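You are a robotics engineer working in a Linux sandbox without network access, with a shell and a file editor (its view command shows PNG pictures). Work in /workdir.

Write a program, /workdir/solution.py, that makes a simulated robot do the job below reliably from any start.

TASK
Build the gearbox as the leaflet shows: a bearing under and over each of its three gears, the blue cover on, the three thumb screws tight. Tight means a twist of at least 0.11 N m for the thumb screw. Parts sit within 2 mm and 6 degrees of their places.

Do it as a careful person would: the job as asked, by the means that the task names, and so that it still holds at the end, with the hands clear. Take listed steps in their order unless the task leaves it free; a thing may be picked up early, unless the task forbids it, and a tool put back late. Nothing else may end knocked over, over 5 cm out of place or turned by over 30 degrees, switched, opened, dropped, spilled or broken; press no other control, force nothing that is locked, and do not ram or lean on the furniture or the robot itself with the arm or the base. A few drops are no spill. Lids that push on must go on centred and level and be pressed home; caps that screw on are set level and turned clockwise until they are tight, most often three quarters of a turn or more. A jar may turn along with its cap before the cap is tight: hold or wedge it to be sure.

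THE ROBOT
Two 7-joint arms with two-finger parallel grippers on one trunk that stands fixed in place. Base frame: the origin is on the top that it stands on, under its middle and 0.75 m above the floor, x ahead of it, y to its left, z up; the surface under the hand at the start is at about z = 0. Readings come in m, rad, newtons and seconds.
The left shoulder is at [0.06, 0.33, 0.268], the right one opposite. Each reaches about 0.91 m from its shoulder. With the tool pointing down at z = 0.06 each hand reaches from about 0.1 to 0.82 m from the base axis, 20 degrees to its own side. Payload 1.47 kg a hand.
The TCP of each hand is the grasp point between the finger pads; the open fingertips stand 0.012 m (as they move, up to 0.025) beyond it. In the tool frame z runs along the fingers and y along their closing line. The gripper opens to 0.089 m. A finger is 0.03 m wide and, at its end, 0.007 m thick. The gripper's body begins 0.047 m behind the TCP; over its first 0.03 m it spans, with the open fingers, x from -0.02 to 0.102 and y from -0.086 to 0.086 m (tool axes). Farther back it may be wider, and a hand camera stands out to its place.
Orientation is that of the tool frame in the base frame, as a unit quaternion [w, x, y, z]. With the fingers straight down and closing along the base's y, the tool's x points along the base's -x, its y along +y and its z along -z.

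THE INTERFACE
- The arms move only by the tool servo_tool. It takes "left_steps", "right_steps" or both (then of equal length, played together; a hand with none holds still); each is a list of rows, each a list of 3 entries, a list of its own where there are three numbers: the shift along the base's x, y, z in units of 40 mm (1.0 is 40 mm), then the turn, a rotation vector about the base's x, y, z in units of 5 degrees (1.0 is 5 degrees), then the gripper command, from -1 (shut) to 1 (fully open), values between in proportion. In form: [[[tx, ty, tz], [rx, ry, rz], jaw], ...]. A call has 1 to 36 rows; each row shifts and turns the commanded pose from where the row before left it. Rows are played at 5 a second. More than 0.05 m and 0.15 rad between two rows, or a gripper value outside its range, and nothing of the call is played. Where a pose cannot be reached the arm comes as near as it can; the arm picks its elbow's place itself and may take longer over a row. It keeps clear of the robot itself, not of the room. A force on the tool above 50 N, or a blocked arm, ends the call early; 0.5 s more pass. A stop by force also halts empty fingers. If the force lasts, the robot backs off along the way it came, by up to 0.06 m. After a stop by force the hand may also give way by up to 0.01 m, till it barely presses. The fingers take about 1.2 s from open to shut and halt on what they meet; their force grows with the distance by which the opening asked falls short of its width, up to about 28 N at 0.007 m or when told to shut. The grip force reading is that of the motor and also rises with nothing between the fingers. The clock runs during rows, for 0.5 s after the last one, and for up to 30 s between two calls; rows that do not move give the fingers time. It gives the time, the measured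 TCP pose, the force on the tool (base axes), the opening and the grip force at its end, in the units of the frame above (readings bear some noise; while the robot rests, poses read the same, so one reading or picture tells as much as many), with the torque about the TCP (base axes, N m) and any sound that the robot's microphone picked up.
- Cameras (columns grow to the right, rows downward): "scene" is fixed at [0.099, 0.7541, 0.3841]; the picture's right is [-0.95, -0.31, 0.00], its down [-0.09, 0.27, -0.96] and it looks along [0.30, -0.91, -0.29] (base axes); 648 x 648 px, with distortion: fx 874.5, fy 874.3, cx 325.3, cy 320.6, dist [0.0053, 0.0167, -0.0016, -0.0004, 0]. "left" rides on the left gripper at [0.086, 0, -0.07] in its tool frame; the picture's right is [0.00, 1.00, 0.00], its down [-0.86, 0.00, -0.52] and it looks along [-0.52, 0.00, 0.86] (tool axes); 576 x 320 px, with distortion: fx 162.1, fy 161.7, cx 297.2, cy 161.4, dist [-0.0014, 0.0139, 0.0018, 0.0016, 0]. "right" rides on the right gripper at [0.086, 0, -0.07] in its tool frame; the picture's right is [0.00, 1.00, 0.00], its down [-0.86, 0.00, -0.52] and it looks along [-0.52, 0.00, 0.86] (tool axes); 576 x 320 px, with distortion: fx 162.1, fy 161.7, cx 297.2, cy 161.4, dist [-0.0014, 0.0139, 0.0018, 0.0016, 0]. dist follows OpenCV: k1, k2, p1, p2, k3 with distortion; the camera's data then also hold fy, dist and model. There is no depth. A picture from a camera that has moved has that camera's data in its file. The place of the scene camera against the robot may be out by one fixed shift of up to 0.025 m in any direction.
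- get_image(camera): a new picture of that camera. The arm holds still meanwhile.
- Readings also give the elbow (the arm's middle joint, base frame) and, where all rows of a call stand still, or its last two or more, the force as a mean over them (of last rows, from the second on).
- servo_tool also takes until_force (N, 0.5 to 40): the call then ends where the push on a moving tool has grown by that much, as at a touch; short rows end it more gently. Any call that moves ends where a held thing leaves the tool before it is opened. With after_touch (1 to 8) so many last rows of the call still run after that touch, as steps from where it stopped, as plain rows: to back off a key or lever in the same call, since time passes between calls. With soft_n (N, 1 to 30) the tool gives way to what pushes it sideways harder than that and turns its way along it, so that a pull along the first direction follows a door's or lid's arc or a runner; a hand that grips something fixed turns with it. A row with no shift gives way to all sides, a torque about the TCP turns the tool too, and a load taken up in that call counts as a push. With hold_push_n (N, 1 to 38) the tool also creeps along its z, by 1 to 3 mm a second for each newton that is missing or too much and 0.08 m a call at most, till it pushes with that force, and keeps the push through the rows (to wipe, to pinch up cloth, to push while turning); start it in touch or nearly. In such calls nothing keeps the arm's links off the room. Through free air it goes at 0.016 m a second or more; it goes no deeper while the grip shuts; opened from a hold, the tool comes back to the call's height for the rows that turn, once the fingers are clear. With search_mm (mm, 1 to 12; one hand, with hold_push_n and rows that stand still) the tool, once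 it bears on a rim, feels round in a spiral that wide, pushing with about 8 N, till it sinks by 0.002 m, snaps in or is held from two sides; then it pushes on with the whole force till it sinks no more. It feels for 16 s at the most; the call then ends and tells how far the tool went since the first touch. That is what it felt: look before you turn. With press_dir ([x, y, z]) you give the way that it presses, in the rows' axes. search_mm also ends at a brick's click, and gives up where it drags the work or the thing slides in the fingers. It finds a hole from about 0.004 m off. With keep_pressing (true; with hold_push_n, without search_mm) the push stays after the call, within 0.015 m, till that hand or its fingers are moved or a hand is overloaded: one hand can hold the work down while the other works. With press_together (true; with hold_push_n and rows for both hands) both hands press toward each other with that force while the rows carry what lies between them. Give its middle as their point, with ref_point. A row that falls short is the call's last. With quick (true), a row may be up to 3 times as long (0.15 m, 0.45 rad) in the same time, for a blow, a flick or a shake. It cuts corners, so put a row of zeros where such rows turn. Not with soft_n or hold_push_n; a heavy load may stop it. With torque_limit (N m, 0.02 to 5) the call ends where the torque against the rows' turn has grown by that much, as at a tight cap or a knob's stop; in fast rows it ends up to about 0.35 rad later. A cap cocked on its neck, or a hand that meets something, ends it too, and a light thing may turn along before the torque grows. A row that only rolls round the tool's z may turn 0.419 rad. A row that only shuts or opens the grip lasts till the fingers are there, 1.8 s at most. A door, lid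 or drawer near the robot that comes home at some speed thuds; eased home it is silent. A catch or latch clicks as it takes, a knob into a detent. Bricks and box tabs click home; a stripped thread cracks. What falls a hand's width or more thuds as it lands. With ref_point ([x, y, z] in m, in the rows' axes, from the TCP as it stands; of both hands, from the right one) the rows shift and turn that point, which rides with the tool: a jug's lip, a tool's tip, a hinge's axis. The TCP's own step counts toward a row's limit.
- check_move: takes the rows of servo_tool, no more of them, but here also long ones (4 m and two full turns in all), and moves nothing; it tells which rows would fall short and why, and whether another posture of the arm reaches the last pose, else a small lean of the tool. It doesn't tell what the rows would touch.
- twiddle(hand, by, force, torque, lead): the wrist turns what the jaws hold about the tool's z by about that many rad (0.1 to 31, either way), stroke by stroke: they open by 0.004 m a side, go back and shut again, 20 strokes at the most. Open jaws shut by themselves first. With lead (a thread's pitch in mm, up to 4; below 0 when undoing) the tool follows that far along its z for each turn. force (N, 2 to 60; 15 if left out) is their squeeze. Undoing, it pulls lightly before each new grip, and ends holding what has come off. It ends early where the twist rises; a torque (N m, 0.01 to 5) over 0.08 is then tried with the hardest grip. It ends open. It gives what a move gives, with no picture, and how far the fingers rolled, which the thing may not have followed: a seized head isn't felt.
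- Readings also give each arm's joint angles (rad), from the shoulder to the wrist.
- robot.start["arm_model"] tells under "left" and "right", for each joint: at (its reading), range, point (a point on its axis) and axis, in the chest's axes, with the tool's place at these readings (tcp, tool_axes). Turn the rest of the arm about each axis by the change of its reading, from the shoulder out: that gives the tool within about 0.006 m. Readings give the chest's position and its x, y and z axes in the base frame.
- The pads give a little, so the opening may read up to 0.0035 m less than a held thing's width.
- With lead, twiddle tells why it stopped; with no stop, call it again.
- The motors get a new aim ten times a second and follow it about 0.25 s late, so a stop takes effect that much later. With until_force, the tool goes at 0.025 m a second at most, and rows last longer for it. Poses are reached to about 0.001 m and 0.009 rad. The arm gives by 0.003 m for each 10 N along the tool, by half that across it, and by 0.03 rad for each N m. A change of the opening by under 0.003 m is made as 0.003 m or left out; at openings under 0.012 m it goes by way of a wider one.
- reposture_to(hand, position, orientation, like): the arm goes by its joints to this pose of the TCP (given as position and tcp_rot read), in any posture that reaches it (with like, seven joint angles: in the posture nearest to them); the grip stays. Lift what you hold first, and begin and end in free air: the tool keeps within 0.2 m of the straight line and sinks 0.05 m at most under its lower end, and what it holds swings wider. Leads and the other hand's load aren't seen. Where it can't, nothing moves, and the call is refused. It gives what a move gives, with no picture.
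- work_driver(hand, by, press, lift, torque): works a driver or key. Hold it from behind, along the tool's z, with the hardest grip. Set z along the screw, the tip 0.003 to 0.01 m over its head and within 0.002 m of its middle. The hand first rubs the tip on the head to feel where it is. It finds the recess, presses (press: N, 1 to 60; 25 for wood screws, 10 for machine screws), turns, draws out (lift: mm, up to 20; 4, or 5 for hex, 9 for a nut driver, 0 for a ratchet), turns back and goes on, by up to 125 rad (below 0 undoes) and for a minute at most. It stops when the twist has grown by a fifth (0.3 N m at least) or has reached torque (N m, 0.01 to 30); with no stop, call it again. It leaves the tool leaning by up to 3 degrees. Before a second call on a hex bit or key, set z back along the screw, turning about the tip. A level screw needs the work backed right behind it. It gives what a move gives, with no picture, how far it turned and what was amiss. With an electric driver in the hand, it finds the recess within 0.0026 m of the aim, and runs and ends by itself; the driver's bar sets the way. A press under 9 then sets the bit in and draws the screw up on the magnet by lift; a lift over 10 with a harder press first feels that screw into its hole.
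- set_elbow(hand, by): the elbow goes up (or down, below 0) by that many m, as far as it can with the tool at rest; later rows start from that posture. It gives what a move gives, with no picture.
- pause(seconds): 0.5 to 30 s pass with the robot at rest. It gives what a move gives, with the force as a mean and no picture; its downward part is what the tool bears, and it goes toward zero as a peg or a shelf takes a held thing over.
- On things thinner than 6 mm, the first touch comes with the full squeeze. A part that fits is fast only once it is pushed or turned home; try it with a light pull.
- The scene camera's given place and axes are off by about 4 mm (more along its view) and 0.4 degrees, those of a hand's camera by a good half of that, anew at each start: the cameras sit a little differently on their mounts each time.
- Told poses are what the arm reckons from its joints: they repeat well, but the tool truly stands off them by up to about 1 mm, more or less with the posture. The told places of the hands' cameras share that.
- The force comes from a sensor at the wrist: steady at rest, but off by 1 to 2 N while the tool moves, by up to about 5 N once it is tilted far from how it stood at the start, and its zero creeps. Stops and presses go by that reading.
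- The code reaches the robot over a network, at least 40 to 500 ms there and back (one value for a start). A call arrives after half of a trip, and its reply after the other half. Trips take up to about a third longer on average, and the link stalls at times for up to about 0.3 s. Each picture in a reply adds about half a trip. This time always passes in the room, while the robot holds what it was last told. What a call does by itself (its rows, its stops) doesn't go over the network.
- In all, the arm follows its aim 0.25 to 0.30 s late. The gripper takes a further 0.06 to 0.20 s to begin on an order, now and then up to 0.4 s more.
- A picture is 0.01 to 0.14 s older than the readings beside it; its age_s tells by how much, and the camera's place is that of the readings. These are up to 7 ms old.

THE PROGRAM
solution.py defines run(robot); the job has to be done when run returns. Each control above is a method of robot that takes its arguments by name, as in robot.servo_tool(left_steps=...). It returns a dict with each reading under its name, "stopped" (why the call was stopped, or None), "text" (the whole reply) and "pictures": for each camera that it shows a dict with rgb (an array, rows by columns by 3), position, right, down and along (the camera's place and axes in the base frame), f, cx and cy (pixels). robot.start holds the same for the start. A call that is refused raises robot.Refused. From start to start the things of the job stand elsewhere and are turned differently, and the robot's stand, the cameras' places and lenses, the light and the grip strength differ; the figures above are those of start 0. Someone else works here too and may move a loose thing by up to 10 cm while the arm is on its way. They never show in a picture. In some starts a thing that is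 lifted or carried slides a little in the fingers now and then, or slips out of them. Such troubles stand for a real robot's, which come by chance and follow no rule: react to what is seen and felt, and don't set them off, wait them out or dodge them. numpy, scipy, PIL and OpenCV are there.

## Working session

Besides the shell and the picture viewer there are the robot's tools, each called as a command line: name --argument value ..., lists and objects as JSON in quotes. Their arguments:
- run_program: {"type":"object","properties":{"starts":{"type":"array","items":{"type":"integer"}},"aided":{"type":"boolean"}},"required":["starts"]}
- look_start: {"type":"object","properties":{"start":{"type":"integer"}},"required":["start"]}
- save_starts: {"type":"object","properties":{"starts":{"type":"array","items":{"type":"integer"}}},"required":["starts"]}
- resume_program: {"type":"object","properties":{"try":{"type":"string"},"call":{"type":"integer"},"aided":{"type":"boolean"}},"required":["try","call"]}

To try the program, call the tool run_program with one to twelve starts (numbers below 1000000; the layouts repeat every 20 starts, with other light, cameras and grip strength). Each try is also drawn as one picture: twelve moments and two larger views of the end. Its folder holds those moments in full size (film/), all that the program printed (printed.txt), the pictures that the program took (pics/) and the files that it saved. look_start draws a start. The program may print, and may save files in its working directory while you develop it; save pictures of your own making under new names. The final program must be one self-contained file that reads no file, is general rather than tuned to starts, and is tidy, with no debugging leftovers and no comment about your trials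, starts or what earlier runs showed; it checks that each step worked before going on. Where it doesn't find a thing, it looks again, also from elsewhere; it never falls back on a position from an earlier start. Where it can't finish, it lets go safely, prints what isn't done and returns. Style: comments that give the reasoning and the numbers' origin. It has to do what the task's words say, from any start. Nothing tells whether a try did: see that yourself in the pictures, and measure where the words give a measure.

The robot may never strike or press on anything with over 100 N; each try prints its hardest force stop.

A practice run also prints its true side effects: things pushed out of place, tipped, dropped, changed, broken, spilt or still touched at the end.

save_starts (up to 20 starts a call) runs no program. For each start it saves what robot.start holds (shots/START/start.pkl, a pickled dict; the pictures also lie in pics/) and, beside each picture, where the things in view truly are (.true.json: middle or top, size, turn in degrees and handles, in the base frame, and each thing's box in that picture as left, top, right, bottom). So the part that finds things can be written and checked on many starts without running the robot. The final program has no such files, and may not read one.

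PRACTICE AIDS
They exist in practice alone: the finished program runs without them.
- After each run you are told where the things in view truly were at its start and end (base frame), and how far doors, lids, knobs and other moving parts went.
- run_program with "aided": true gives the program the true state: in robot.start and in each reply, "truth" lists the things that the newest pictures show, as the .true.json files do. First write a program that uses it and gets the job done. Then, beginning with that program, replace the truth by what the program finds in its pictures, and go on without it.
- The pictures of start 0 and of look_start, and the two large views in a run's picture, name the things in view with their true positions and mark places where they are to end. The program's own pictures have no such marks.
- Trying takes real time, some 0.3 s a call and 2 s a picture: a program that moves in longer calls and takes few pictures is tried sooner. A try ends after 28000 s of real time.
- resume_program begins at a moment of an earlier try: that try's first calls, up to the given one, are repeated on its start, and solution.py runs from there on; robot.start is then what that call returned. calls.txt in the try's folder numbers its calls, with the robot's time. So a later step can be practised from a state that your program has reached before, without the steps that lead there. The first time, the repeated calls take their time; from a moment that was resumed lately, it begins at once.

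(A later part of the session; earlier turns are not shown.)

```bash
cd /workdir && grep -n -E "INJECT|SETBACK|no plan|stock|examined|found|plan |review|gripped|^ +(small|large|top|idler|diff)" runs/021_start13/trace.txt | cut -c1-220 | tail -90
```

```text
73:#398 t497 plan differential gear left 0.03 0 pick [0. 0.]/120 place [0. 0.]/90 24.6 14.6 [ 0.    0.   11.93]
75:#403 t505 gripped 14.4 [-0.02 -0.18  0.62] [0.1, -0.2, 0.1]
82:#429 t536 examined top shaft [ 12.96 110.04  37.8 ] [ 0. -0.  1.] 0.65 True moved 0.23 [423, 426, 429]
83:#429 t536 found the top shaft [ 12.96 110.04  37.8 ] [ 0. -0.  1.] 0.65
84:#434 t543 plan top shaft left 0.0 0 pick [0. 0.]/105 place [0. 0.]/90 19.6 9.6 [ 0.   0.  15.3]
86:#442 t554 gripped 9.6 [0.36 0.05 0.06] [0.0, -0.8, 0.0]
87:#444 t559 INJECT top shaft [  0.01 -34.83  86.3 ] 11 13
88:#445 t561 SETBACK the top shaft slipped out of the fingers [  0.   -35.33  88.16]
89:#463 t578 stock [  0.   -35.33  88.16] 1 [448, 463] 
90:      top shaft [ -0.35 -35.24  41.74] [ 0.01 -0.01  1.  ] 0.55
91:#472 t601 examined top shaft [ -0.5  -34.98  40.33] [ 0.01 -0.01  1.  ] 0.58 True moved 1.44 [466, 469, 472]
92:#472 t601 found the top shaft [ -0.5  -34.98  40.33] [ 0.01 -0.01  1.  ] 0.58
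94:#481 t614 examined idler gear [-29.96 230.02  21.  ] [ 0.  0. -1.] 0.84 True moved 0.3 [475, 478, 481]
95:#481 t614 found the idler gear [-29.96 230.02  21.  ] [ 0.  0. -1.] 0.84
96:#494 t632 plan idler gear right 1.1 0 pick [0. 0.]/-75 place [0. 0.]/-90 37.0 27 [ 0.    0.   19.28]
98:#500 t640 gripped 27.2 [ 0.23 -0.18  0.08] [0.8, 0.0, -0.1]
105:#524 t676 examined small bearing [ -25.  -175.    27.5] [0. 0. 1.] 0.78 True moved 0.01 [518, 521, 524]
106:#524 t676 found the idler's upper bearing [ -25.  -175.    27.5] [0. 0. 1.] 0.78
107:#529 t682 plan small bearing right 0.88 0 pick [0. 0.]/-105 place [0. 0.]/-90 29.0 19 [ 0.    0.   19.96]
109:#534 t689 gripped 18.4 [-0.14 -0.24 -0.6 ] [0.7, 0.0, 0.0]
116:#572 t737 examined small bearing [ -85.12 -175.28   27.5 ] [0. 0. 1.] 0.79 True moved 0.46 [566, 569, 572]
117:#572 t737 found the top shaft's upper bearing [ -85.12 -175.28   27.5 ] [0. 0. 1.] 0.79
118:#584 t750 plan small bearing left 0.0 0 pick [0. 0.]/75 place [0. 0.]/90 29.0 19 [ 0.    0.   19.96]
120:#589 t757 gripped 18.4 [-0.18 -0.16 -0.  ] [0.1, -0.2, 0.3]
127:#631 t815 examined large bearing [-84.97 190.29  27.5 ] [0. 0. 1.] 0.82 True moved 0.33 [625, 628, 631]
128:#631 t815 found the differential's upper bearing [-84.97 190.29  27.5 ] [0. 0. 1.] 0.82
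129:#636 t820 plan large bearing right 0.03 0 pick [0. 0.]/-75 place [0. 0.]/-90 34.0 24 [ 0.    0.   19.88]
131:#642 t829 gripped 23.2 [-0.09 -0.32 -0.42] [0.7, -0.1, -0.5]
132:#644 t832 INJECT large bearing [-65.1  163.95  97.9 ] 3 13
133:#645 t834 SETBACK the large bearing slipped out of the fingers [-48.23 137.78 102.86]
134:#663 t851 stock [-48.23 137.78 102.86] 1 [648, 663]
135:#672 t860 examined large bearing [-85.23 131.01  20.46] [-0.26  0.17 -0.95] 0.51 True moved 7.25 [666, 669, 672]
136:#672 t860 found the differential's upper bearing [-85.23 131.01  20.46] [-0.26  0.17 -0.95] 0.51
137:#672 t860 no plan large bearing 0 0
138:#676 t869 plan large bearing right 2.53 0 pick [10. 15.]/-33 place [0. 0.]/-30 34.0 24 [-12.     0.    22.38]
140:#684 t880 gripped 19.6 [ 0.46 -0.93 -0.1 ] [-0.5, -2.2, -0.3]
141:#686 t882 SETBACK the fingers did not close on the large bearing as they should [-88.32 133.12  63.66]
142:#695 t891 examined large bearing [-84.34 130.35  19.19] [-0.28  0.14 -0.95] 0.43 True moved 1.68 [689, 692, 695]
143:#695 t891 found the differential's upper bearing [-84.34 130.35  19.19] [-0.28  0.14 -0.95] 0.43
144:#695 t891 no plan large bearing 0 0
145:#699 t899 plan large bearing right 3.9 0 pick [1. 3.]/153 place [2. 4.]/150 34.0 24 [10.    0.   22.38]
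147:#705 t907 gripped 20.0 [-0.27 -0.38  0.46] [0.4, -1.6, 0.0]
148:#707 t910 SETBACK the fingers did not close on the large bearing as they should [-92.38 133.34  59.86]
149:#716 t918 examined large bearing [-84.99 129.99  19.58] [-0.1   0.16 -0.98] 0.58 True moved 0.83 [710, 713, 716]
150:#716 t918 found the differential's upper bearing [-84.99 129.99  19.58] [-0.1   0.16 -0.98] 0.58
151:#716 t918 no plan large bearing 0 0
152:#720 t925 plan large bearing right 3.91 0 pick [-3. -2.]/-58 place [4. 2.]/-60 34.0 24 [ 7.    0.   22.38]
154:#728 t936 gripped 19.6 [ 0.06 -0.19 -0.41] [2.0, 0.7, -0.1]
155:#730 t938 SETBACK the fingers did not close on the large bearing as they should [-82.38 124.67  59.06]
156:#739 t947 examined large bearing [-86.04 129.83  19.17] [ 0.14 -0.04  0.99] 0.5 True moved 1.14 [733, 736, 739]
157:#739 t947 found the differential's upper bearing [-86.04 129.83  19.17] [ 0.14 -0.04  0.99] 0.5
158:#739 t947 no plan large bearing 0 0
159:#739 t947 no plan large bearing 0 0
160:#739 t947 SETBACK the hands cannot get at the large bearing [-99.09 134.87  79.26]
161:#748 t959 examined large bearing [-85.62 131.89  19.5 ] [-0.  0.  1.] 0.46 True moved 2.13 [742, 745, 748]
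162:#748 t959 found the differential's upper bearing [-85.62 131.89  19.5 ] [-0.  0.  1.] 0.46
163:#752 t964 plan large bearing right 0.11 0 pick [0. 0.]/-90 place [0. 0.]/-90 34.0 24 [ 0.    0.   19.88]
165:#757 t971 gripped 20.0 [ 0.36  0.33 -0.32] [2.6, -0.2, 0.0]
166:#759 t973 SETBACK the fingers did not close on the large bearing as they should [-86.16 132.03  54.86]
167:#768 t983 examined large bearing [-85.67 129.27  17.75] [-0.05 -0.02  1.  ] 0.43 True moved 3.16 [762, 765, 768]
168:#768 t983 found the differential's upper bearing [-85.67 129.27  17.75] [-0.05 -0.02  1.  ] 0.43
169:#768 t983 no plan large bearing 0 0
170:#768 t983 no plan large bearing 0 0
171:#768 t983 SETBACK the hands cannot get at the large bearing [-99.8  130.26  81.06]
172:#777 t994 examined large bearing [-85.5  131.36  19.5 ] [0. 0. 1.] 0.44 True moved 2.73 [771, 774, 777]
173:#777 t994 found the differential's upper bearing [-85.5  131.36  19.5 ] [0. 0. 1.] 0.44
174:#783 t1001 plan large bearing right 0.41 0 pick [0. 0.]/-135 place [0. 0.]/-90 34.0 24 [ 0.    0.   19.88]
176:#790 t1010 gripped 20.0 [ 0.88 -0.88 -0.42] [3.4, -2.0, -0.1]
177:#792 t1013 SETBACK the fingers did not close on the large bearing as they should [-85.32 130.98  54.86]
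178:#801 t1023 examined large bearing [-85.52 130.05  18.67] [-0.22  0.05 -0.97] 0.61 True moved 1.55 [795, 798, 801]
179:#801 t1023 found the differential's upper bearing [-85.52 130.05  18.67] [-0.22  0.05 -0.97] 0.61
180:#801 t1023 no plan large bearing 0 0
181:#801 t1023 no plan large bearing 0 0
182:#801 t1023 SETBACK the hands cannot get at the large bearing [-98.17 140.26  80.36]
183:#810 t1035 examined large bearing [-86.09 129.75  18.67] [-0.22  0.05 -0.97] 0.63 True moved 0.64 [804, 807, 810]
184:#810 t1035 found the differential's upper bearing [-86.09 129.75  18.67] [-0.22  0.05 -0.97] 0.63
185:#810 t1035 no plan large bearing 0 0
186:#810 t1035 no plan large bearing 0 0
187:#810 t1035 SETBACK the hands cannot get at the large bearing [-79.96 116.13  79.86]
188:#819 t1049 examined large bearing [-84.82 128.51  18.67] [-0.22  0.05 -0.97] 0.61 True moved 1.77 [813, 816, 819]
189:#819 t1049 found the differential's upper bearing [-84.82 128.51  18.67] [-0.22  0.05 -0.97] 0.61
190:#819 t1049 no plan large bearing 0 0
191:#819 t1049 no plan large bearing 0 0
192:#819 t1049 SETBACK the hands cannot get at the large bearing [-97.53 119.63  80.16]
193:#828 t1064 examined large bearing [-86.29 131.53  19.34] [-0.19  0.1  -0.98] 0.46 True moved 3.41 [822, 825, 828]
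194:#828 t1064 found the differential's upper bearing [-86.29 131.53  19.34] [-0.19  0.1  -0.98] 0.46
195:#828 t1064 no plan large bearing 0 0
196:#834 t1076 plan large bearing right 7.91 0 pick [-1. -2.]/154 place [2. 4.]/150 34.0 24 [-12.     0.    22.38]
198:#839 t1083 gripped 20.0 [-0.28 -0.63  0.13] [0.8, -1.3, 1.0]
199:#841 t1086 SETBACK the fingers did not close on the large bearing as they should [-76.7  125.55  58.26]
```

```bash
cd /workdir && grep -n -E "INJECT|SETBACK|no plan|stock|examined|plan |review|gripped|^ +(small|large|top|idler|diff|cover|thumb)|seated|checkpoint|force" runs/021_start11/trace.txt | cut -c1-200 | sed -n 15,200p
```

```text
30:#214 t301 seated small bearing [0.21 0.31 0.01] 0.85
31:#214 t301 === checkpoint 1
32:#236 t329 examined small bearing [ -84.94 -125.4    27.5 ] [0. 0. 1.] 0.8 True moved 0.26 [230, 233, 236]
34:#241 t335 plan small bearing left 0.0 0 pick [0. 0.]/75 place [0. 0.]/90 29.0 19 [ 0.    0.   20.96]
36:#246 t343 gripped 18.5 [-0.13 -0.16  0.6 ] [0.0, 0.4, -0.3]
44:#273 t379 seated small bearing [-0.01  0.08 -0.66] 0.87
45:#273 t379 === checkpoint 2
46:#282 t391 examined large bearing [-84.97 129.75  27.5 ] [0. 0. 1.] 0.81 True moved 0.22 [276, 279, 282]
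48:#289 t399 plan large bearing left 0.06 0 pick [0. 0.]/90 place [0. 0.]/90 34.0 24 [ 0.    0.   20.88]
50:#297 t410 gripped 24.0 [0.45 0.57 0.18] [-0.2, 0.2, 0.1]
56:#318 t439 seated large bearing [ 0.11  0.48 -0.75] 0.84
57:#318 t439 === checkpoint 3
58:#327 t450 examined idler shaft [76.29 52.07 27.85] [-0. -0.  1.] 0.6 True moved 0.13 [321, 324, 327]
60:#333 t458 plan idler shaft left 0.01 0 pick [0. 0.]/105 place [0. 0.]/90 19.6 9.6 [ 0.   0.  12.8]
62:#338 t467 gripped 9.7 [ 0.11  0.18 -0.14] [-0.1, 0.5, -0.5]
67:#359 t495 seated idler shaft [-0.14 -0.31  0.01] 0.52
68:#359 t495 === checkpoint 4
69:#389 t535 examined differential gear [-175.96  185.17   16.35] [-0.  0.  1.] 0.93 True moved 0.54 [386, 389]
71:#394 t540 plan differential gear right 2.53 0 pick [0. 0.]/-30 place [0. 0.]/-90 24.6 14.6 [ 0.    0.   11.93]
73:#402 t551 gripped 14.3 [-0.24  0.78  0.42] [0.5, 0.9, 0.1]
78:#418 t576 seated differential gear [ 0.22 -0.01  0.14] 0.87
79:#418 t576 === checkpoint 5
80:#427 t586 examined top shaft [-28.67 124.12  37.8 ] [0. 0. 1.] 0.65 True moved 0.3 [421, 424, 427]
82:#433 t592 plan top shaft right 0.0 0 pick [0. 0.]/-75 place [0. 0.]/-90 19.6 9.6 [ 0.   0.  15.3]
84:#438 t601 gripped 9.7 [ 0.15  0.04 -0.14] [0.4, 0.9, -0.2]
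91:#461 t633 seated top shaft [0.22 0.54 0.01] 0.66
92:#461 t633 === checkpoint 6
93:#470 t645 examined idler gear [77.01 -6.96 21.  ] [-0. -0.  1.] 0.81 True moved 0.04 [464, 467, 470]
95:#474 t648 plan idler gear right 0.05 0 pick [0. 0.]/-90 place [0. 0.]/-90 37.0 27 [ 0.    0.   19.28]
97:#482 t660 gripped 27.3 [-0.41 -0.46 -0.22] [0.8, 0.7, -0.1]
102:#497 t683 seated idler gear [-0.29  0.48 -0.2 ] 0.47
103:#497 t683 === checkpoint 7
104:#506 t697 examined small bearing [ -24.97 -175.01   27.5 ] [0. 0. 1.] 0.73 True moved 0.24 [500, 503, 506]
106:#511 t704 plan small bearing right 0.95 0 pick [0. 0.]/-105 place [0. 0.]/-90 29.0 19 [ 0.    0.   19.96]
108:#516 t711 gripped 18.5 [-0.25 -0.24 -0.  ] [0.8, 1.2, -0.2]
109:#518 t717 INJECT small bearing [  0.51 -10.57 106.05] 10 14
110:#519 t719 SETBACK the small bearing slipped out of the fingers [  0.62 -10.36  96.16]
111:#541 t743 stock [  0.62 -10.36  96.16] 1 [522, 541] 
112:      small bearing [  1.2  -10.8   43.59] [ 0.01 -0.34 -0.94] 0.74
113:#550 t762 examined small bearing [  1.11 -11.35  42.97] [ 0.04 -0.38 -0.92] 0.67 True moved 0.84 [544, 547, 550]
115:#554 t766 plan small bearing right 2.35 0 pick [-23.  -2.]/-84 place [0. 0.]/-90 29.0 19 [ 0.    0.   19.96]
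117:#562 t778 gripped 0.0 [0.11 2.61 3.25] [0.0, 2.0, 5.8]
118:#564 t782 SETBACK the fingers did not close on the small bearing as they should [ 0.22 -1.74 86.26]
119:#573 t793 examined small bearing [  1.51 -10.53  44.18] [ 0.05 -0.42 -0.91] 0.68 True moved 1.52 [567, 570, 573]
121:#589 t814 plan small bearing left 3.43 0 pick [-25.  -3.]/97 place [0. 0.]/90 29.0 19 [ 0.    0.   19.96]
123:#594 t823 gripped 0.0 [ 0.69 -0.4   2.2 ] [-0.7, 2.4, 4.7]
124:#596 t826 SETBACK the fingers did not close on the small bearing as they should [ 0.61 -0.45 87.86]
125:#605 t837 examined small bearing [  0.06 -12.31  44.68] [ 0.12  0.25 -0.96] 0.71 True moved 2.35 [599, 602, 605]
127:#611 t845 plan small bearing left 0.64 0 pick [15. -7.]/94 place [0. 0.]/90 29.0 19 [ 0.    0.   19.96]
129:#613 t848 SETBACK the small bearing has moved [ -5.97 -17.91  89.06]
130:#622 t859 examined small bearing [  0.04 -12.33  44.64] [ 0.14  0.21 -0.97] 0.68 True moved 0.05 [616, 619, 622]
132:#636 t879 plan small bearing right 1.52 0 pick [12. -8.]/-94 place [0. 0.]/-90 29.0 19 [ 0.    0.   19.96]
134:#641 t888 gripped 0.0 [0.28 0.53 1.71] [-0.8, 0.9, 3.8]
135:#643 t891 SETBACK the fingers did not close on the small bearing as they should [ -6.26 -16.87  87.76]
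136:#652 t902 examined small bearing [ -0.6  -10.52  43.67] [ 0.16  0.21 -0.96] 0.61 True moved 2.15 [646, 649, 652]
138:#658 t909 plan small bearing right 5.0 0 pick [12. -9.]/-81 place [0. 0.]/-90 29.0 19 [ 0.    0.   19.96]
140:#667 t921 gripped 0.0 [-0.02  0.61  2.76] [-1.4, 0.3, 5.7]
141:#669 t925 SETBACK the fingers did not close on the small bearing as they should [ -7.86 -16.2   87.96]
142:#678 t936 examined small bearing [13.38 -7.41 40.06] [-0.51 -0.14 -0.85] 0.67 True moved 14.77 [672, 675, 678]
144:#678 t936 no plan small bearing 0 0
145:#682 t945 plan small bearing right 5.94 0 pick [7. 4.]/-152 place [ 5. -9.]/-150 29.0 19 [-12.     0.    20.96]
147:#690 t956 gripped 18.7 [0.4  0.29 0.48] [1.4, 2.1, 1.1]
148:#692 t961 INJECT small bearing [87.08  4.09 61.26] 8 10
149:#693 t963 SETBACK the small bearing slipped out of the fingers [87.02  3.29 61.36]
150:#711 t982 stock [87.02  3.29 61.36] 1 [696, 711] 
151:      small bearing [75.43 -3.49 23.92] [0.11 0.23 0.97] 0.57
152:#720 t996 examined small bearing [75.22 -3.59 19.5 ] [0. 0. 1.] 0.79 True moved 4.42 [714, 717, 720]
154:#726 t1003 plan small bearing right 0.04 0 pick [0. 0.]/-90 place [0. 0.]/-90 29.0 19 [ 0.    0.   19.96]
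156:#731 t1010 gripped 18.7 [ 0.01 -0.36 -0.2 ] [0.7, 1.3, -0.1]
157:#733 t1014 INJECT small bearing [ 24.72  -6.93 113.69] 4 11
158:#734 t1017 SETBACK the small bearing slipped out of the fingers [  0.93 -10.14 124.26]
159:#752 t1036 stock [  0.93 -10.14 124.26] 1 [737, 752] 
160:      small bearing [61.15 -3.31 24.39] [ 0.04 -0.12 -0.99] 0.55
161:#761 t1050 examined small bearing [61.23 -3.36 19.5 ] [-0. -0. -1.] 0.8 True moved 4.89 [755, 758, 761]
163:#765 t1054 plan small bearing right 0.04 0 pick [0. 0.]/-90 place [0. 0.]/-90 29.0 19 [ 0.    0.   19.96]
165:#773 t1066 gripped 18.7 [-0.33  0.16 -0.2 ] [0.9, 1.1, -0.2]
166:#775 t1069 INJECT small bearing [61.4  -3.1  92.77] 1 11
167:#776 t1071 SETBACK the small bearing slipped out of the fingers [61.3  -3.   92.86]
168:#794 t1090 stock [61.3  -3.   92.86] 1 [779, 794] 
169:      small bearing [61.09 -3.18 23.89] [-0.08  0.21  0.97] 0.56
170:#803 t1104 examined small bearing [61.32 -3.28 19.5 ] [-0. -0. -1.] 0.8 True moved 4.4 [797, 800, 803]
172:#808 t1110 plan small bearing right 0.04 0 pick [0. 0.]/-90 place [0. 0.]/-90 29.0 19 [ 0.    0.   19.96]
174:#814 t1119 gripped 18.7 [ 0.04 -0.03  0.1 ] [1.1, 1.2, 0.0]
187:#829 t1173 SETBACK the idler's upper bearing does not go in [  0.07 -10.81  79.76]
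188:   #834 servo_tool: stopped in row 13 (right hand): the force on the tool passed its limit at 50 N (the readings are from after the stop); the commanded pose is now the measured one
189:   #835 servo_tool: stopped in row 1 (right hand): the force on the tool passed its limit at 50 N (the readings are from after the stop); the commanded pose is now the measured one
190:#845 t1196 examined small bearing [ 80.28 -19.02  19.5 ] [0. 0. 1.] 0.79 True moved 1.74 [839, 842, 845]
192:#849 t1201 plan small bearing right 0.04 0 pick [0. 0.]/-105 place [0. 0.]/-90 29.0 19 [ 0.    0.   19.96]
194:#857 t1212 gripped 18.7 [-0.79 -0.28 -0.2 ] [0.8, 1.0, 0.0]
203:#881 t1248 seated small bearing [ 0.2  -0.03 -0.2 ] 0.77
204:#881 t1248 === checkpoint 8
205:#904 t1278 examined small bearing [ -85.03 -175.42   27.5 ] [0. 0. 1.] 0.8 True moved 0.42 [898, 901, 904]
207:#919 t1296 plan small bearing left 0.0 0 pick [0. 0.]/75 place [0. 0.]/90 29.0 19 [ 0.    0.   19.96]
209:#925 t1305 gripped 18.5 [0.06 0.15 0.4 ] [0.1, 0.8, -1.0]
210:#927 t1309 INJECT small bearing [ -9.38 -58.81 128.72] 7 13
211:#928 t1311 SETBACK the small bearing slipped out of the fingers [  0.5  -34.26 135.46]
212:#946 t1330 stock [  0.5  -34.26 135.46] 1 [931, 946] 
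213:      small bearing [-20.12 -81.92  19.5 ] [-0.  0. -1.] 0.84
214:#955 t1345 examined small bearing [-20.03 -82.17  19.5 ] [ 0. -0. -1.] 0.86 True moved 0.27 [949, 952, 955]
216:#960 t1352 plan small bearing left 0.03 0 pick [0. 0.]/90 place [0. 0.]/90 29.0 19 [ 0.    0.   19.96]
218:#972 t1368 gripped 18.7 [0.22 0.69 0.5 ] [-0.4, 0.9, -1.2]
223:#990 t1396 seated small bearing [ 0.25  0.09 -0.37] 0.76
224:#990 t1396 === checkpoint 9
225:#1014 t1429 examined large bearing [-85.03 190.38  27.5 ] [0. 0. 1.] 0.81 True moved 0.39 [1008, 1011, 1014]
227:#1019 t1436 plan large bearing right 0.02 0 pick [0. 0.]/-75 place [0. 0.]/-90 34.0 24 [ 0.    0.   19.88]
229:#1026 t1446 gripped 23.1 [ 0.04  0.05 -0.32] [0.9, 0.7, -0.4]
236:#1049 t1478 seated large bearing [ 0.6  -0.71 -0.26] 0.78
237:#1049 t1478 === checkpoint 10
238:#1062 t1494 examined cover [  72.09 -163.84   33.5 ] [-0. -0.  1.] 0.79 True moved 0.04 [1056, 1059, 1062]
240:#1069 t1502 plan cover right 0.19 0 pick [0. 0.]/-90 place [0. 0.]/-90 24.0 14 [ 0.    0.   13.42]
242:#1075 t1511 gripped 14.1 [ 0.13 -0.23 -0.07] [1.0, 0.8, -0.4]
247:#1092 t1539 seated cover [ 0.15 -0.07  0.5 ] 0.78
248:#1092 t1539 === checkpoint 11
249:#1101 t1551 examined thumb screw [-128.87  -52.52   24.  ] [-0.71 -0.7   0.  ] 0.56 True moved 0.3 [1095, 1098, 1101]
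251:#1150 t1606 no plan thumb screw 78 7
252:#1158 t1622 plan thumb screw left 3.5 0 pick [0. 0.]/45 place [0. 0.]/30 26.0 16 [-7.    0.   19.45]
254:#1167 t1635 gripped 15.6 [-0.17 -0.    0.31] [-0.3, 0.9, -1.3]
255:#1184 t1660 examined thumb screw [ 20.51 -99.21  24.  ] [-0.87 -0.49  0.  ] 0.54 True moved 0.89 [1178, 1181, 1184]
257:#1191 t1670 plan thumb screw left 2.92 0 pick [ 15. -26.]/29 place [-52.  30.]/60 26.0 16 [10.    0.   20.95]
259:#1196 t1679 gripped 15.6 [ 0.33 -0.18 -0.39] [0.1, 1.4, -1.9]
264:#1214 t1708 seated thumb screw [-0.1   0.04 -0.35] 0.63
265:#1214 t1708 === checkpoint 12
266:#1223 t1720 examined thumb screw [ 32.   205.13  23.94] [0.18 0.98 0.  ] 0.55 True moved 0.2 [1217, 1220, 1223]
268:#1229 t1728 plan thumb screw left 3.18 0 pick [-44.   8.]/-100 place [-11. -44.]/165 26.0 16 [10.    0.   20.95]
270:#1234 t1736 gripped 16.1 [ 0.21 -0.04  0.53] [1.6, -0.5, -2.0]
279:#1259 t1784 seated thumb screw [ 0.   -0.19 -0.03] -0.07
280:#1268 t1799 seated thumb screw [ 0.08 -0.01  0.16] -0.05
281:#1268 t1799 SETBACK thumb screw 2 has not stayed in its place [-39.64 -42.74  79.96]
282:#1286 t1817 stock [-39.64 -42.74  79.96] 1 [1271, 1286] 
283:      thumb screw [11.97 62.71 53.31] [-0.17 -0.48  0.86] 0.54
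284:#1295 t1832 examined thumb screw [13.54 63.68 52.81] [-0.14 -0.46  0.88] 0.09 False moved 1.91 [1289, 1292, 1295]
285:#1313 t1852 stock [11.97 62.71 53.31] 1 [1298, 1313]
286:#1407 t1955 stock None 1 [1322, 1398]
287:#1490 t2060 stock None 1 [1415, 1490]
288:#1606 t2184 stock None 1 [1502, 1585]
289:#1615 t2218 examined thumb screw [-26.47 250.7   23.93] [ 0.99 -0.16 -0.  ] 0.51 True moved 0.86 [1609, 1612, 1615]
291:#1626 t2234 plan thumb screw right 6.74 0 pick [ 7. 44.]/-9 place [-31. -32.]/-44 26.0 16 [-10.     0.    20.95]
293:#1632 t2243 gripped 16.1 [ 0.1   0.48 -0.05] [0.3, 1.8, 0.1]
305:#1656 t2300 seated thumb screw [ 0.01 -0.41  0.33] -0.03
306:#1665 t2312 seated thumb screw [ 0.29 -0.29 -0.54] 0.01
307:#1665 t2312 SETBACK thumb screw 2 has not stayed in its place [-34.23 -29.72 105.36]
308:#1683 t2330 stock [-34.23 -29.72 105.36] 2 [1668, 1683] 
309:      thumb screw [-88.4  -39.76  34.  ] [-0.  0. -1.] 0.62 
310:      thumb screw [ -38.4  -100.82   23.93] [-0.52  0.85 -0.  ] 0.49
311:#1692 t2354 examined thumb screw [ -38.37 -100.44   23.93] [-0.48  0.88  0.  ] 0.54 True moved 0.39 [1686, 1689, 1692]
312:#1701 t2366 examined thumb screw [-88.4  -39.99  34.  ] [-0.  0. -1.] 0.61 True moved 0.23 [1695, 1698, 1701]
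314:#1701 t2366 no plan thumb screw 0 0
315:#1706 t2378 plan thumb screw right 6.94 0 pick [52. 30.]/-60 place [-15.   0.]/-90 14.0 4 [-10.     0.    19.01]
317:#1714 t2390 gripped 4.4 [-0.44  0.11  0.79] [0.5, 1.6, -1.3]
318:#1730 t2417 examined thumb screw [ 81.25 -37.24  23.94] [-0.01 -1.    0.  ] 0.58 True moved 5.92 [1724, 1727, 1730]
320:#1738 t2427 plan thumb screw right 2.61 0 pick [45. -0.]/-90 place [-39. -23.]/-59 26.0 16 [-10.     0.    20.95]
322:#1746 t2439 gripped 15.6 [-0.69 -0.16 -0.26] [0.7, 1.2, -0.6]
331:#1769 t2485 seated thumb screw [-0.03  0.32 -0.04] -0.01
332:#1778 t2497 seated thumb screw [-0.05  0.2  -0.17] 0.02
333:#1778 t2497 SETBACK thumb screw 2 has not stayed in its place [-31.21 -32.46 105.66]
334:#1796 t2516 review thumb screw [ -38.37 -100.44   23.93] 0.54 0.12 0.36 5
335:#1796 t2516 stock [-31.21 -32.46 105.66] 1 [1781, 1796] 
336:      thumb screw [ 7.48 61.53 57.16] [-0.44 -0.3   0.84] 0.53
337:#1805 t2546 examined thumb screw [ 5.9  60.05 56.92] [-0.35 -0.23  0.91] 0.44 True moved 2.18 [1799, 1802, 1805]
339:#1811 t2554 plan thumb screw right 0.69 0 pick [-3.  4.]/-147 place [-21.  21.]/-134 26.0 16 [-10.     0.    20.95]
341:#1816 t2562 gripped 16.5 [ 0.41  0.07 -0.41] [1.1, 1.1, 0.9]
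342:#1818 t2565 INJECT thumb screw [ 11.87  63.61 120.42] 1 10
343:#1819 t2567 SETBACK the thumb screw slipped out of the fingers [  4.77  42.51 122.96]
344:#1837 t2586 review thumb screw [ -38.37 -100.44   23.93] 0.54 0.2 0.35 4
345:#1837 t2586 stock [  4.77  42.51 122.96] 1 [1822, 1837] 
346:      thumb screw [-10.48  57.69  52.96] [0.22 0.1  0.97] 0.5
347:#1846 t2616 examined thumb screw [-9.24 57.89 52.9 ] [0.17 0.09 0.98] 0.47 True moved 1.26 [1840, 1843, 1846]
348:#1855 t2628 examined thumb screw [-8.37 57.7  52.88] [0.1  0.09 0.99] 0.57 True moved 0.89 [1849, 1852, 1855]
350:#1860 t2633 plan thumb screw right 1.12 0 pick [ 15. -16.]/-138 place [  0. -30.]/-179 26.0 16 [10.    0.   20.95]
352:#1868 t2645 gripped 16.5 [-1.78  0.24  0.  ] [-2.4, 3.8, 7.2]
357:#1892 t2678 seated thumb screw [ 0.06  0.37 -0.18] 0.18
358:#1901 t2691 seated thumb screw [-0.14  0.32  0.03] 0.11
359:#1901 t2691 SETBACK thumb screw 2 has not stayed in its place [-34.24 -29.14 105.56]
360:#1919 t2709 review thumb screw [ -38.37 -100.44   23.93] 0.54 0.08 0.35 4
361:#1919 t2709 stock [-34.24 -29.14 105.56] 1 [1904, 1919] 
362:      thumb screw [-62.59 -54.69  23.93] [ 0.95 -0.32  0.  ] 0.45
363:#1928 t2731 review thumb screw [ -38.37 -100.44   23.93] 0.54 0.16 0.37 3
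364:#1928 t2731 examined thumb screw [-62.68 -54.53  23.93] [ 0.95 -0.3  -0.  ] 0.53 True moved 0.18 [1922, 1925, 1928]
365:#1937 t2743 review thumb screw [ -38.37 -100.44   23.93] 0.54 0.06 0.34 3
366:#1937 t2743 examined thumb screw [-62.73 -54.48  23.93] [ 0.95 -0.3   0.  ] 0.52 True moved 0.07 [1931, 1934, 1937]
368:#1937 t2743 no plan thumb screw 0 0
369:#1943 t2756 plan thumb screw right 5.15 0 pick [0. 0.]/162 place [0. 0.]/120 26.0 16 [ 7.    0.   19.45]
371:#1948 t2763 SETBACK the fingers met something beside the thumb screw [-57.25 -56.5   64.36]
372:#1957 t2773 review thumb screw [ -38.37 -100.44   23.93] 0.54 0.16 0.35 3
373:#1957 t2773 examined thumb screw [-62.54 -54.48  23.93] [ 0.94 -0.33  0.  ] 0.52 True moved 0.19 [1951, 1954, 1957]
375:#1957 t2773 no plan thumb screw 0 0
```

```bash
cd /workdir && grep -n -E "INJECT|SETBACK|no plan|stock|examined|plan |review|^ +(small|large|top|idler|diff|cover|thumb)|checkpoint|force" runs/021_start14/trace.txt | cut -c1-200 | sed -n 12,200p | grep -B3 -A12 -E "INJECT|cannot" | head -120
```

```text
99:#481 t736 === checkpoint 7
100:#490 t751 examined small bearing [ -24.96 -175.05   27.5 ] [0. 0. 1.] 0.74 True moved 0.29 [484, 487, 490]
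102:#495 t758 plan small bearing right 0.93 0 pick [0. 0.]/-105 place [0. 0.]/-90 29.0 19 [ 0.    0.   19.96]
105:#505 t775 INJECT small bearing [  0.04 -10.91 115.59] 8 13
106:#506 t778 SETBACK the small bearing slipped out of the fingers [ -0.5  -11.15 115.56]
107:#528 t803 stock [ -0.5  -11.15 115.56] 1 [509, 528] 
108:      small bearing [  2.06 -53.82  31.94] [0.06 0.3  0.95] 0.75
109:#537 t822 examined small bearing [  1.74 -53.13  31.73] [0.05 0.25 0.97] 0.7 True moved 0.79 [531, 534, 537]
111:#537 t822 no plan small bearing 0 0
112:#537 t822 no plan small bearing 0 0
113:#537 t822 SETBACK the hands cannot get at the small bearing [  6.19 -68.18  86.66]
114:#546 t837 examined small bearing [  1.88 -53.11  32.02] [0.05 0.21 0.98] 0.71 True moved 0.33 [540, 543, 546]
116:#546 t837 no plan small bearing 0 0
117:#546 t837 no plan small bearing 6 0
118:#546 t837 SETBACK the hands cannot get at the small bearing [ -9.26 -42.51  87.06]
119:#555 t852 examined small bearing [  1.91 -53.04  32.13] [0.04 0.17 0.98] 0.7 True moved 0.13 [549, 552, 555]
121:#555 t852 no plan small bearing 0 0
122:#555 t852 no plan small bearing 6 0
123:#555 t852 SETBACK the hands cannot get at the small bearing [  6.22 -68.04  86.76]
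124:#564 t867 examined small bearing [  1.87 -53.08  32.12] [0.05 0.15 0.99] 0.68 True moved 0.05 [558, 561, 564]
126:#564 t867 no plan small bearing 0 0
127:#564 t867 no plan small bearing 6 1
128:#564 t867 SETBACK the hands cannot get at the small bearing [ -9.39 -42.56  87.66]
129:#573 t882 examined small bearing [  1.88 -53.1   32.1 ] [0.05 0.14 0.99] 0.68 True moved 0.03 [567, 570, 573]
131:#573 t882 no plan small bearing 0 0
132:#573 t882 no plan small bearing 6 1
133:#573 t882 SETBACK the hands cannot get at the small bearing [  6.17 -67.54  87.06]
134:#582 t896 examined small bearing [  1.88 -53.09  32.11] [0.05 0.15 0.99] 0.7 True moved 0.01 [576, 579, 582]
136:#582 t896 no plan small bearing 0 0
137:#582 t896 no plan small bearing 6 1
138:#582 t896 SETBACK the hands cannot get at the small bearing [ -8.79 -42.81  86.66]
139:#591 t910 examined small bearing [  1.87 -53.09  32.1 ] [0.06 0.15 0.99] 0.71 True moved 0.01 [585, 588, 591]
141:#591 t910 no plan small bearing 0 0
142:#606 t937 plan small bearing left 5.34 0 pick [-8.  3.]/69 place [0. 0.]/60 29.0 19 [-12.     0.    22.46]
145:#630 t972 examined small bearing [  20.17 -100.52   19.5 ] [ 0. -0.  1.] 0.83 True moved 0.55 [624, 627, 630]
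147:#636 t981 plan small bearing left 0.02 0 pick [0. 0.]/90 place [0. 0.]/90 29.0 19 [ 0.    0.   19.96]
150:#644 t995 INJECT small bearing [ 14.65 -70.09 103.01] 3 11
151:#645 t997 SETBACK the small bearing slipped out of the fingers [  7.64 -40.   113.06]
152:#663 t1018 stock [  7.64 -40.   113.06] 1 [648, 663] 
153:      small bearing [ 20.84 -99.26  19.5 ] [-0. -0. -1.] 0.85
154:#672 t1032 examined small bearing [ 21.05 -99.49  19.5 ] [-0.  0. -1.] 0.82 True moved 0.31 [666, 669, 672]
156:#677 t1038 plan small bearing left 0.02 0 pick [0. 0.]/90 place [0. 0.]/90 29.0 19 [ 0.    0.   19.96]
164:#705 t1081 === checkpoint 8
165:#714 t1093 examined small bearing [ -85.15 -175.07   27.5 ] [0. 0. 1.] 0.81 True moved 0.47 [708, 711, 714]
167:#718 t1099 plan small bearing left 0.0 0 pick [0. 0.]/75 place [0. 0.]/90 29.0 19 [ 0.    0.   19.96]
175:#743 t1141 === checkpoint 9
176:#767 t1176 examined large bearing [-85.08 190.42  27.5 ] [0. 0. 1.] 0.8 True moved 0.44 [761, 764, 767]
178:#772 t1183 plan large bearing right 0.02 0 pick [0. 0.]/-75 place [0. 0.]/-90 34.0 24 [ 0.    0.   19.88]
186:#796 t1222 === checkpoint 10
--
226:#1021 t1569 examined thumb screw [-61.64 279.92  18.  ] [ 0. -0. -1.] 0.65 True moved 0.34 [1015, 1018, 1021]
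228:#1021 t1569 no plan thumb screw 0 0
229:#1027 t1581 plan thumb screw right 7.23 0 pick [44. 11.]/-75 place [-26. -15.]/-60 14.0 4 [ 0.    0.   19.01]
232:#1037 t1600 INJECT thumb screw [  2.45 190.88 111.19] 8 21
233:#1038 t1602 SETBACK the thumb screw slipped out of the fingers [ 12.19 175.96 112.06]
234:#1060 t1627 stock [ 12.19 175.96 112.06] 1 [1041, 1060] 
235:      thumb screw [-12.55 226.16  34.  ] [-0.  0. -1.] 0.62
236:#1069 t1641 examined thumb screw [-12.4 226.2  34. ] [-0.  0. -1.] 0.66 True moved 0.15 [1063, 1066, 1069]
238:#1069 t1641 no plan thumb screw 0 0
239:#1082 t1668 plan thumb screw left 6.68 0 pick [ 32. -32.]/-135 place [-26.  15.]/-120 14.0 4 [ 0.    0.   19.01]
242:#1113 t1717 examined thumb screw [ 43.47 221.94  24.  ] [-0.51 -0.86  0.  ] 0.61 True moved 5.3 [1107, 1110, 1113]
244:#1122 t1732 plan thumb screw left 2.7 0 pick [ 39. -23.]/-120 place [-22.  39.]/-150 26.0 16 [-10.     0.    20.95]
247:#1130 t1747 INJECT thumb screw [ 48.03 158.47 105.81] 5 21
248:#1131 t1749 SETBACK the thumb screw slipped out of the fingers [ 52.3  141.57 109.56]
249:#1149 t1769 stock [ 52.3  141.57 109.56] 1 [1134, 1149] 
250:      thumb screw [ 53.46 194.43  23.93] [-0.54 -0.84  0.  ] 0.53
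251:#1162 t1791 examined thumb screw [ 53.29 194.73  23.93] [-0.56 -0.83  0.  ] 0.57 True moved 0.34 [1156, 1159, 1162]
252:#1171 t1802 examined thumb screw [ 53.25 194.73  23.94] [-0.56 -0.83 -0.  ] 0.61 True moved 0.05 [1165, 1168, 1171]
254:#1181 t1816 plan thumb screw left 2.64 0 pick [ 37. -25.]/-124 place [-22.  39.]/-150 26.0 16 [-10.     0.    20.95]
262:#1203 t1854 === checkpoint 14
263:#1203 t1854 === checkpoint 15
264:#1203 t1854 === checkpoint 16
```

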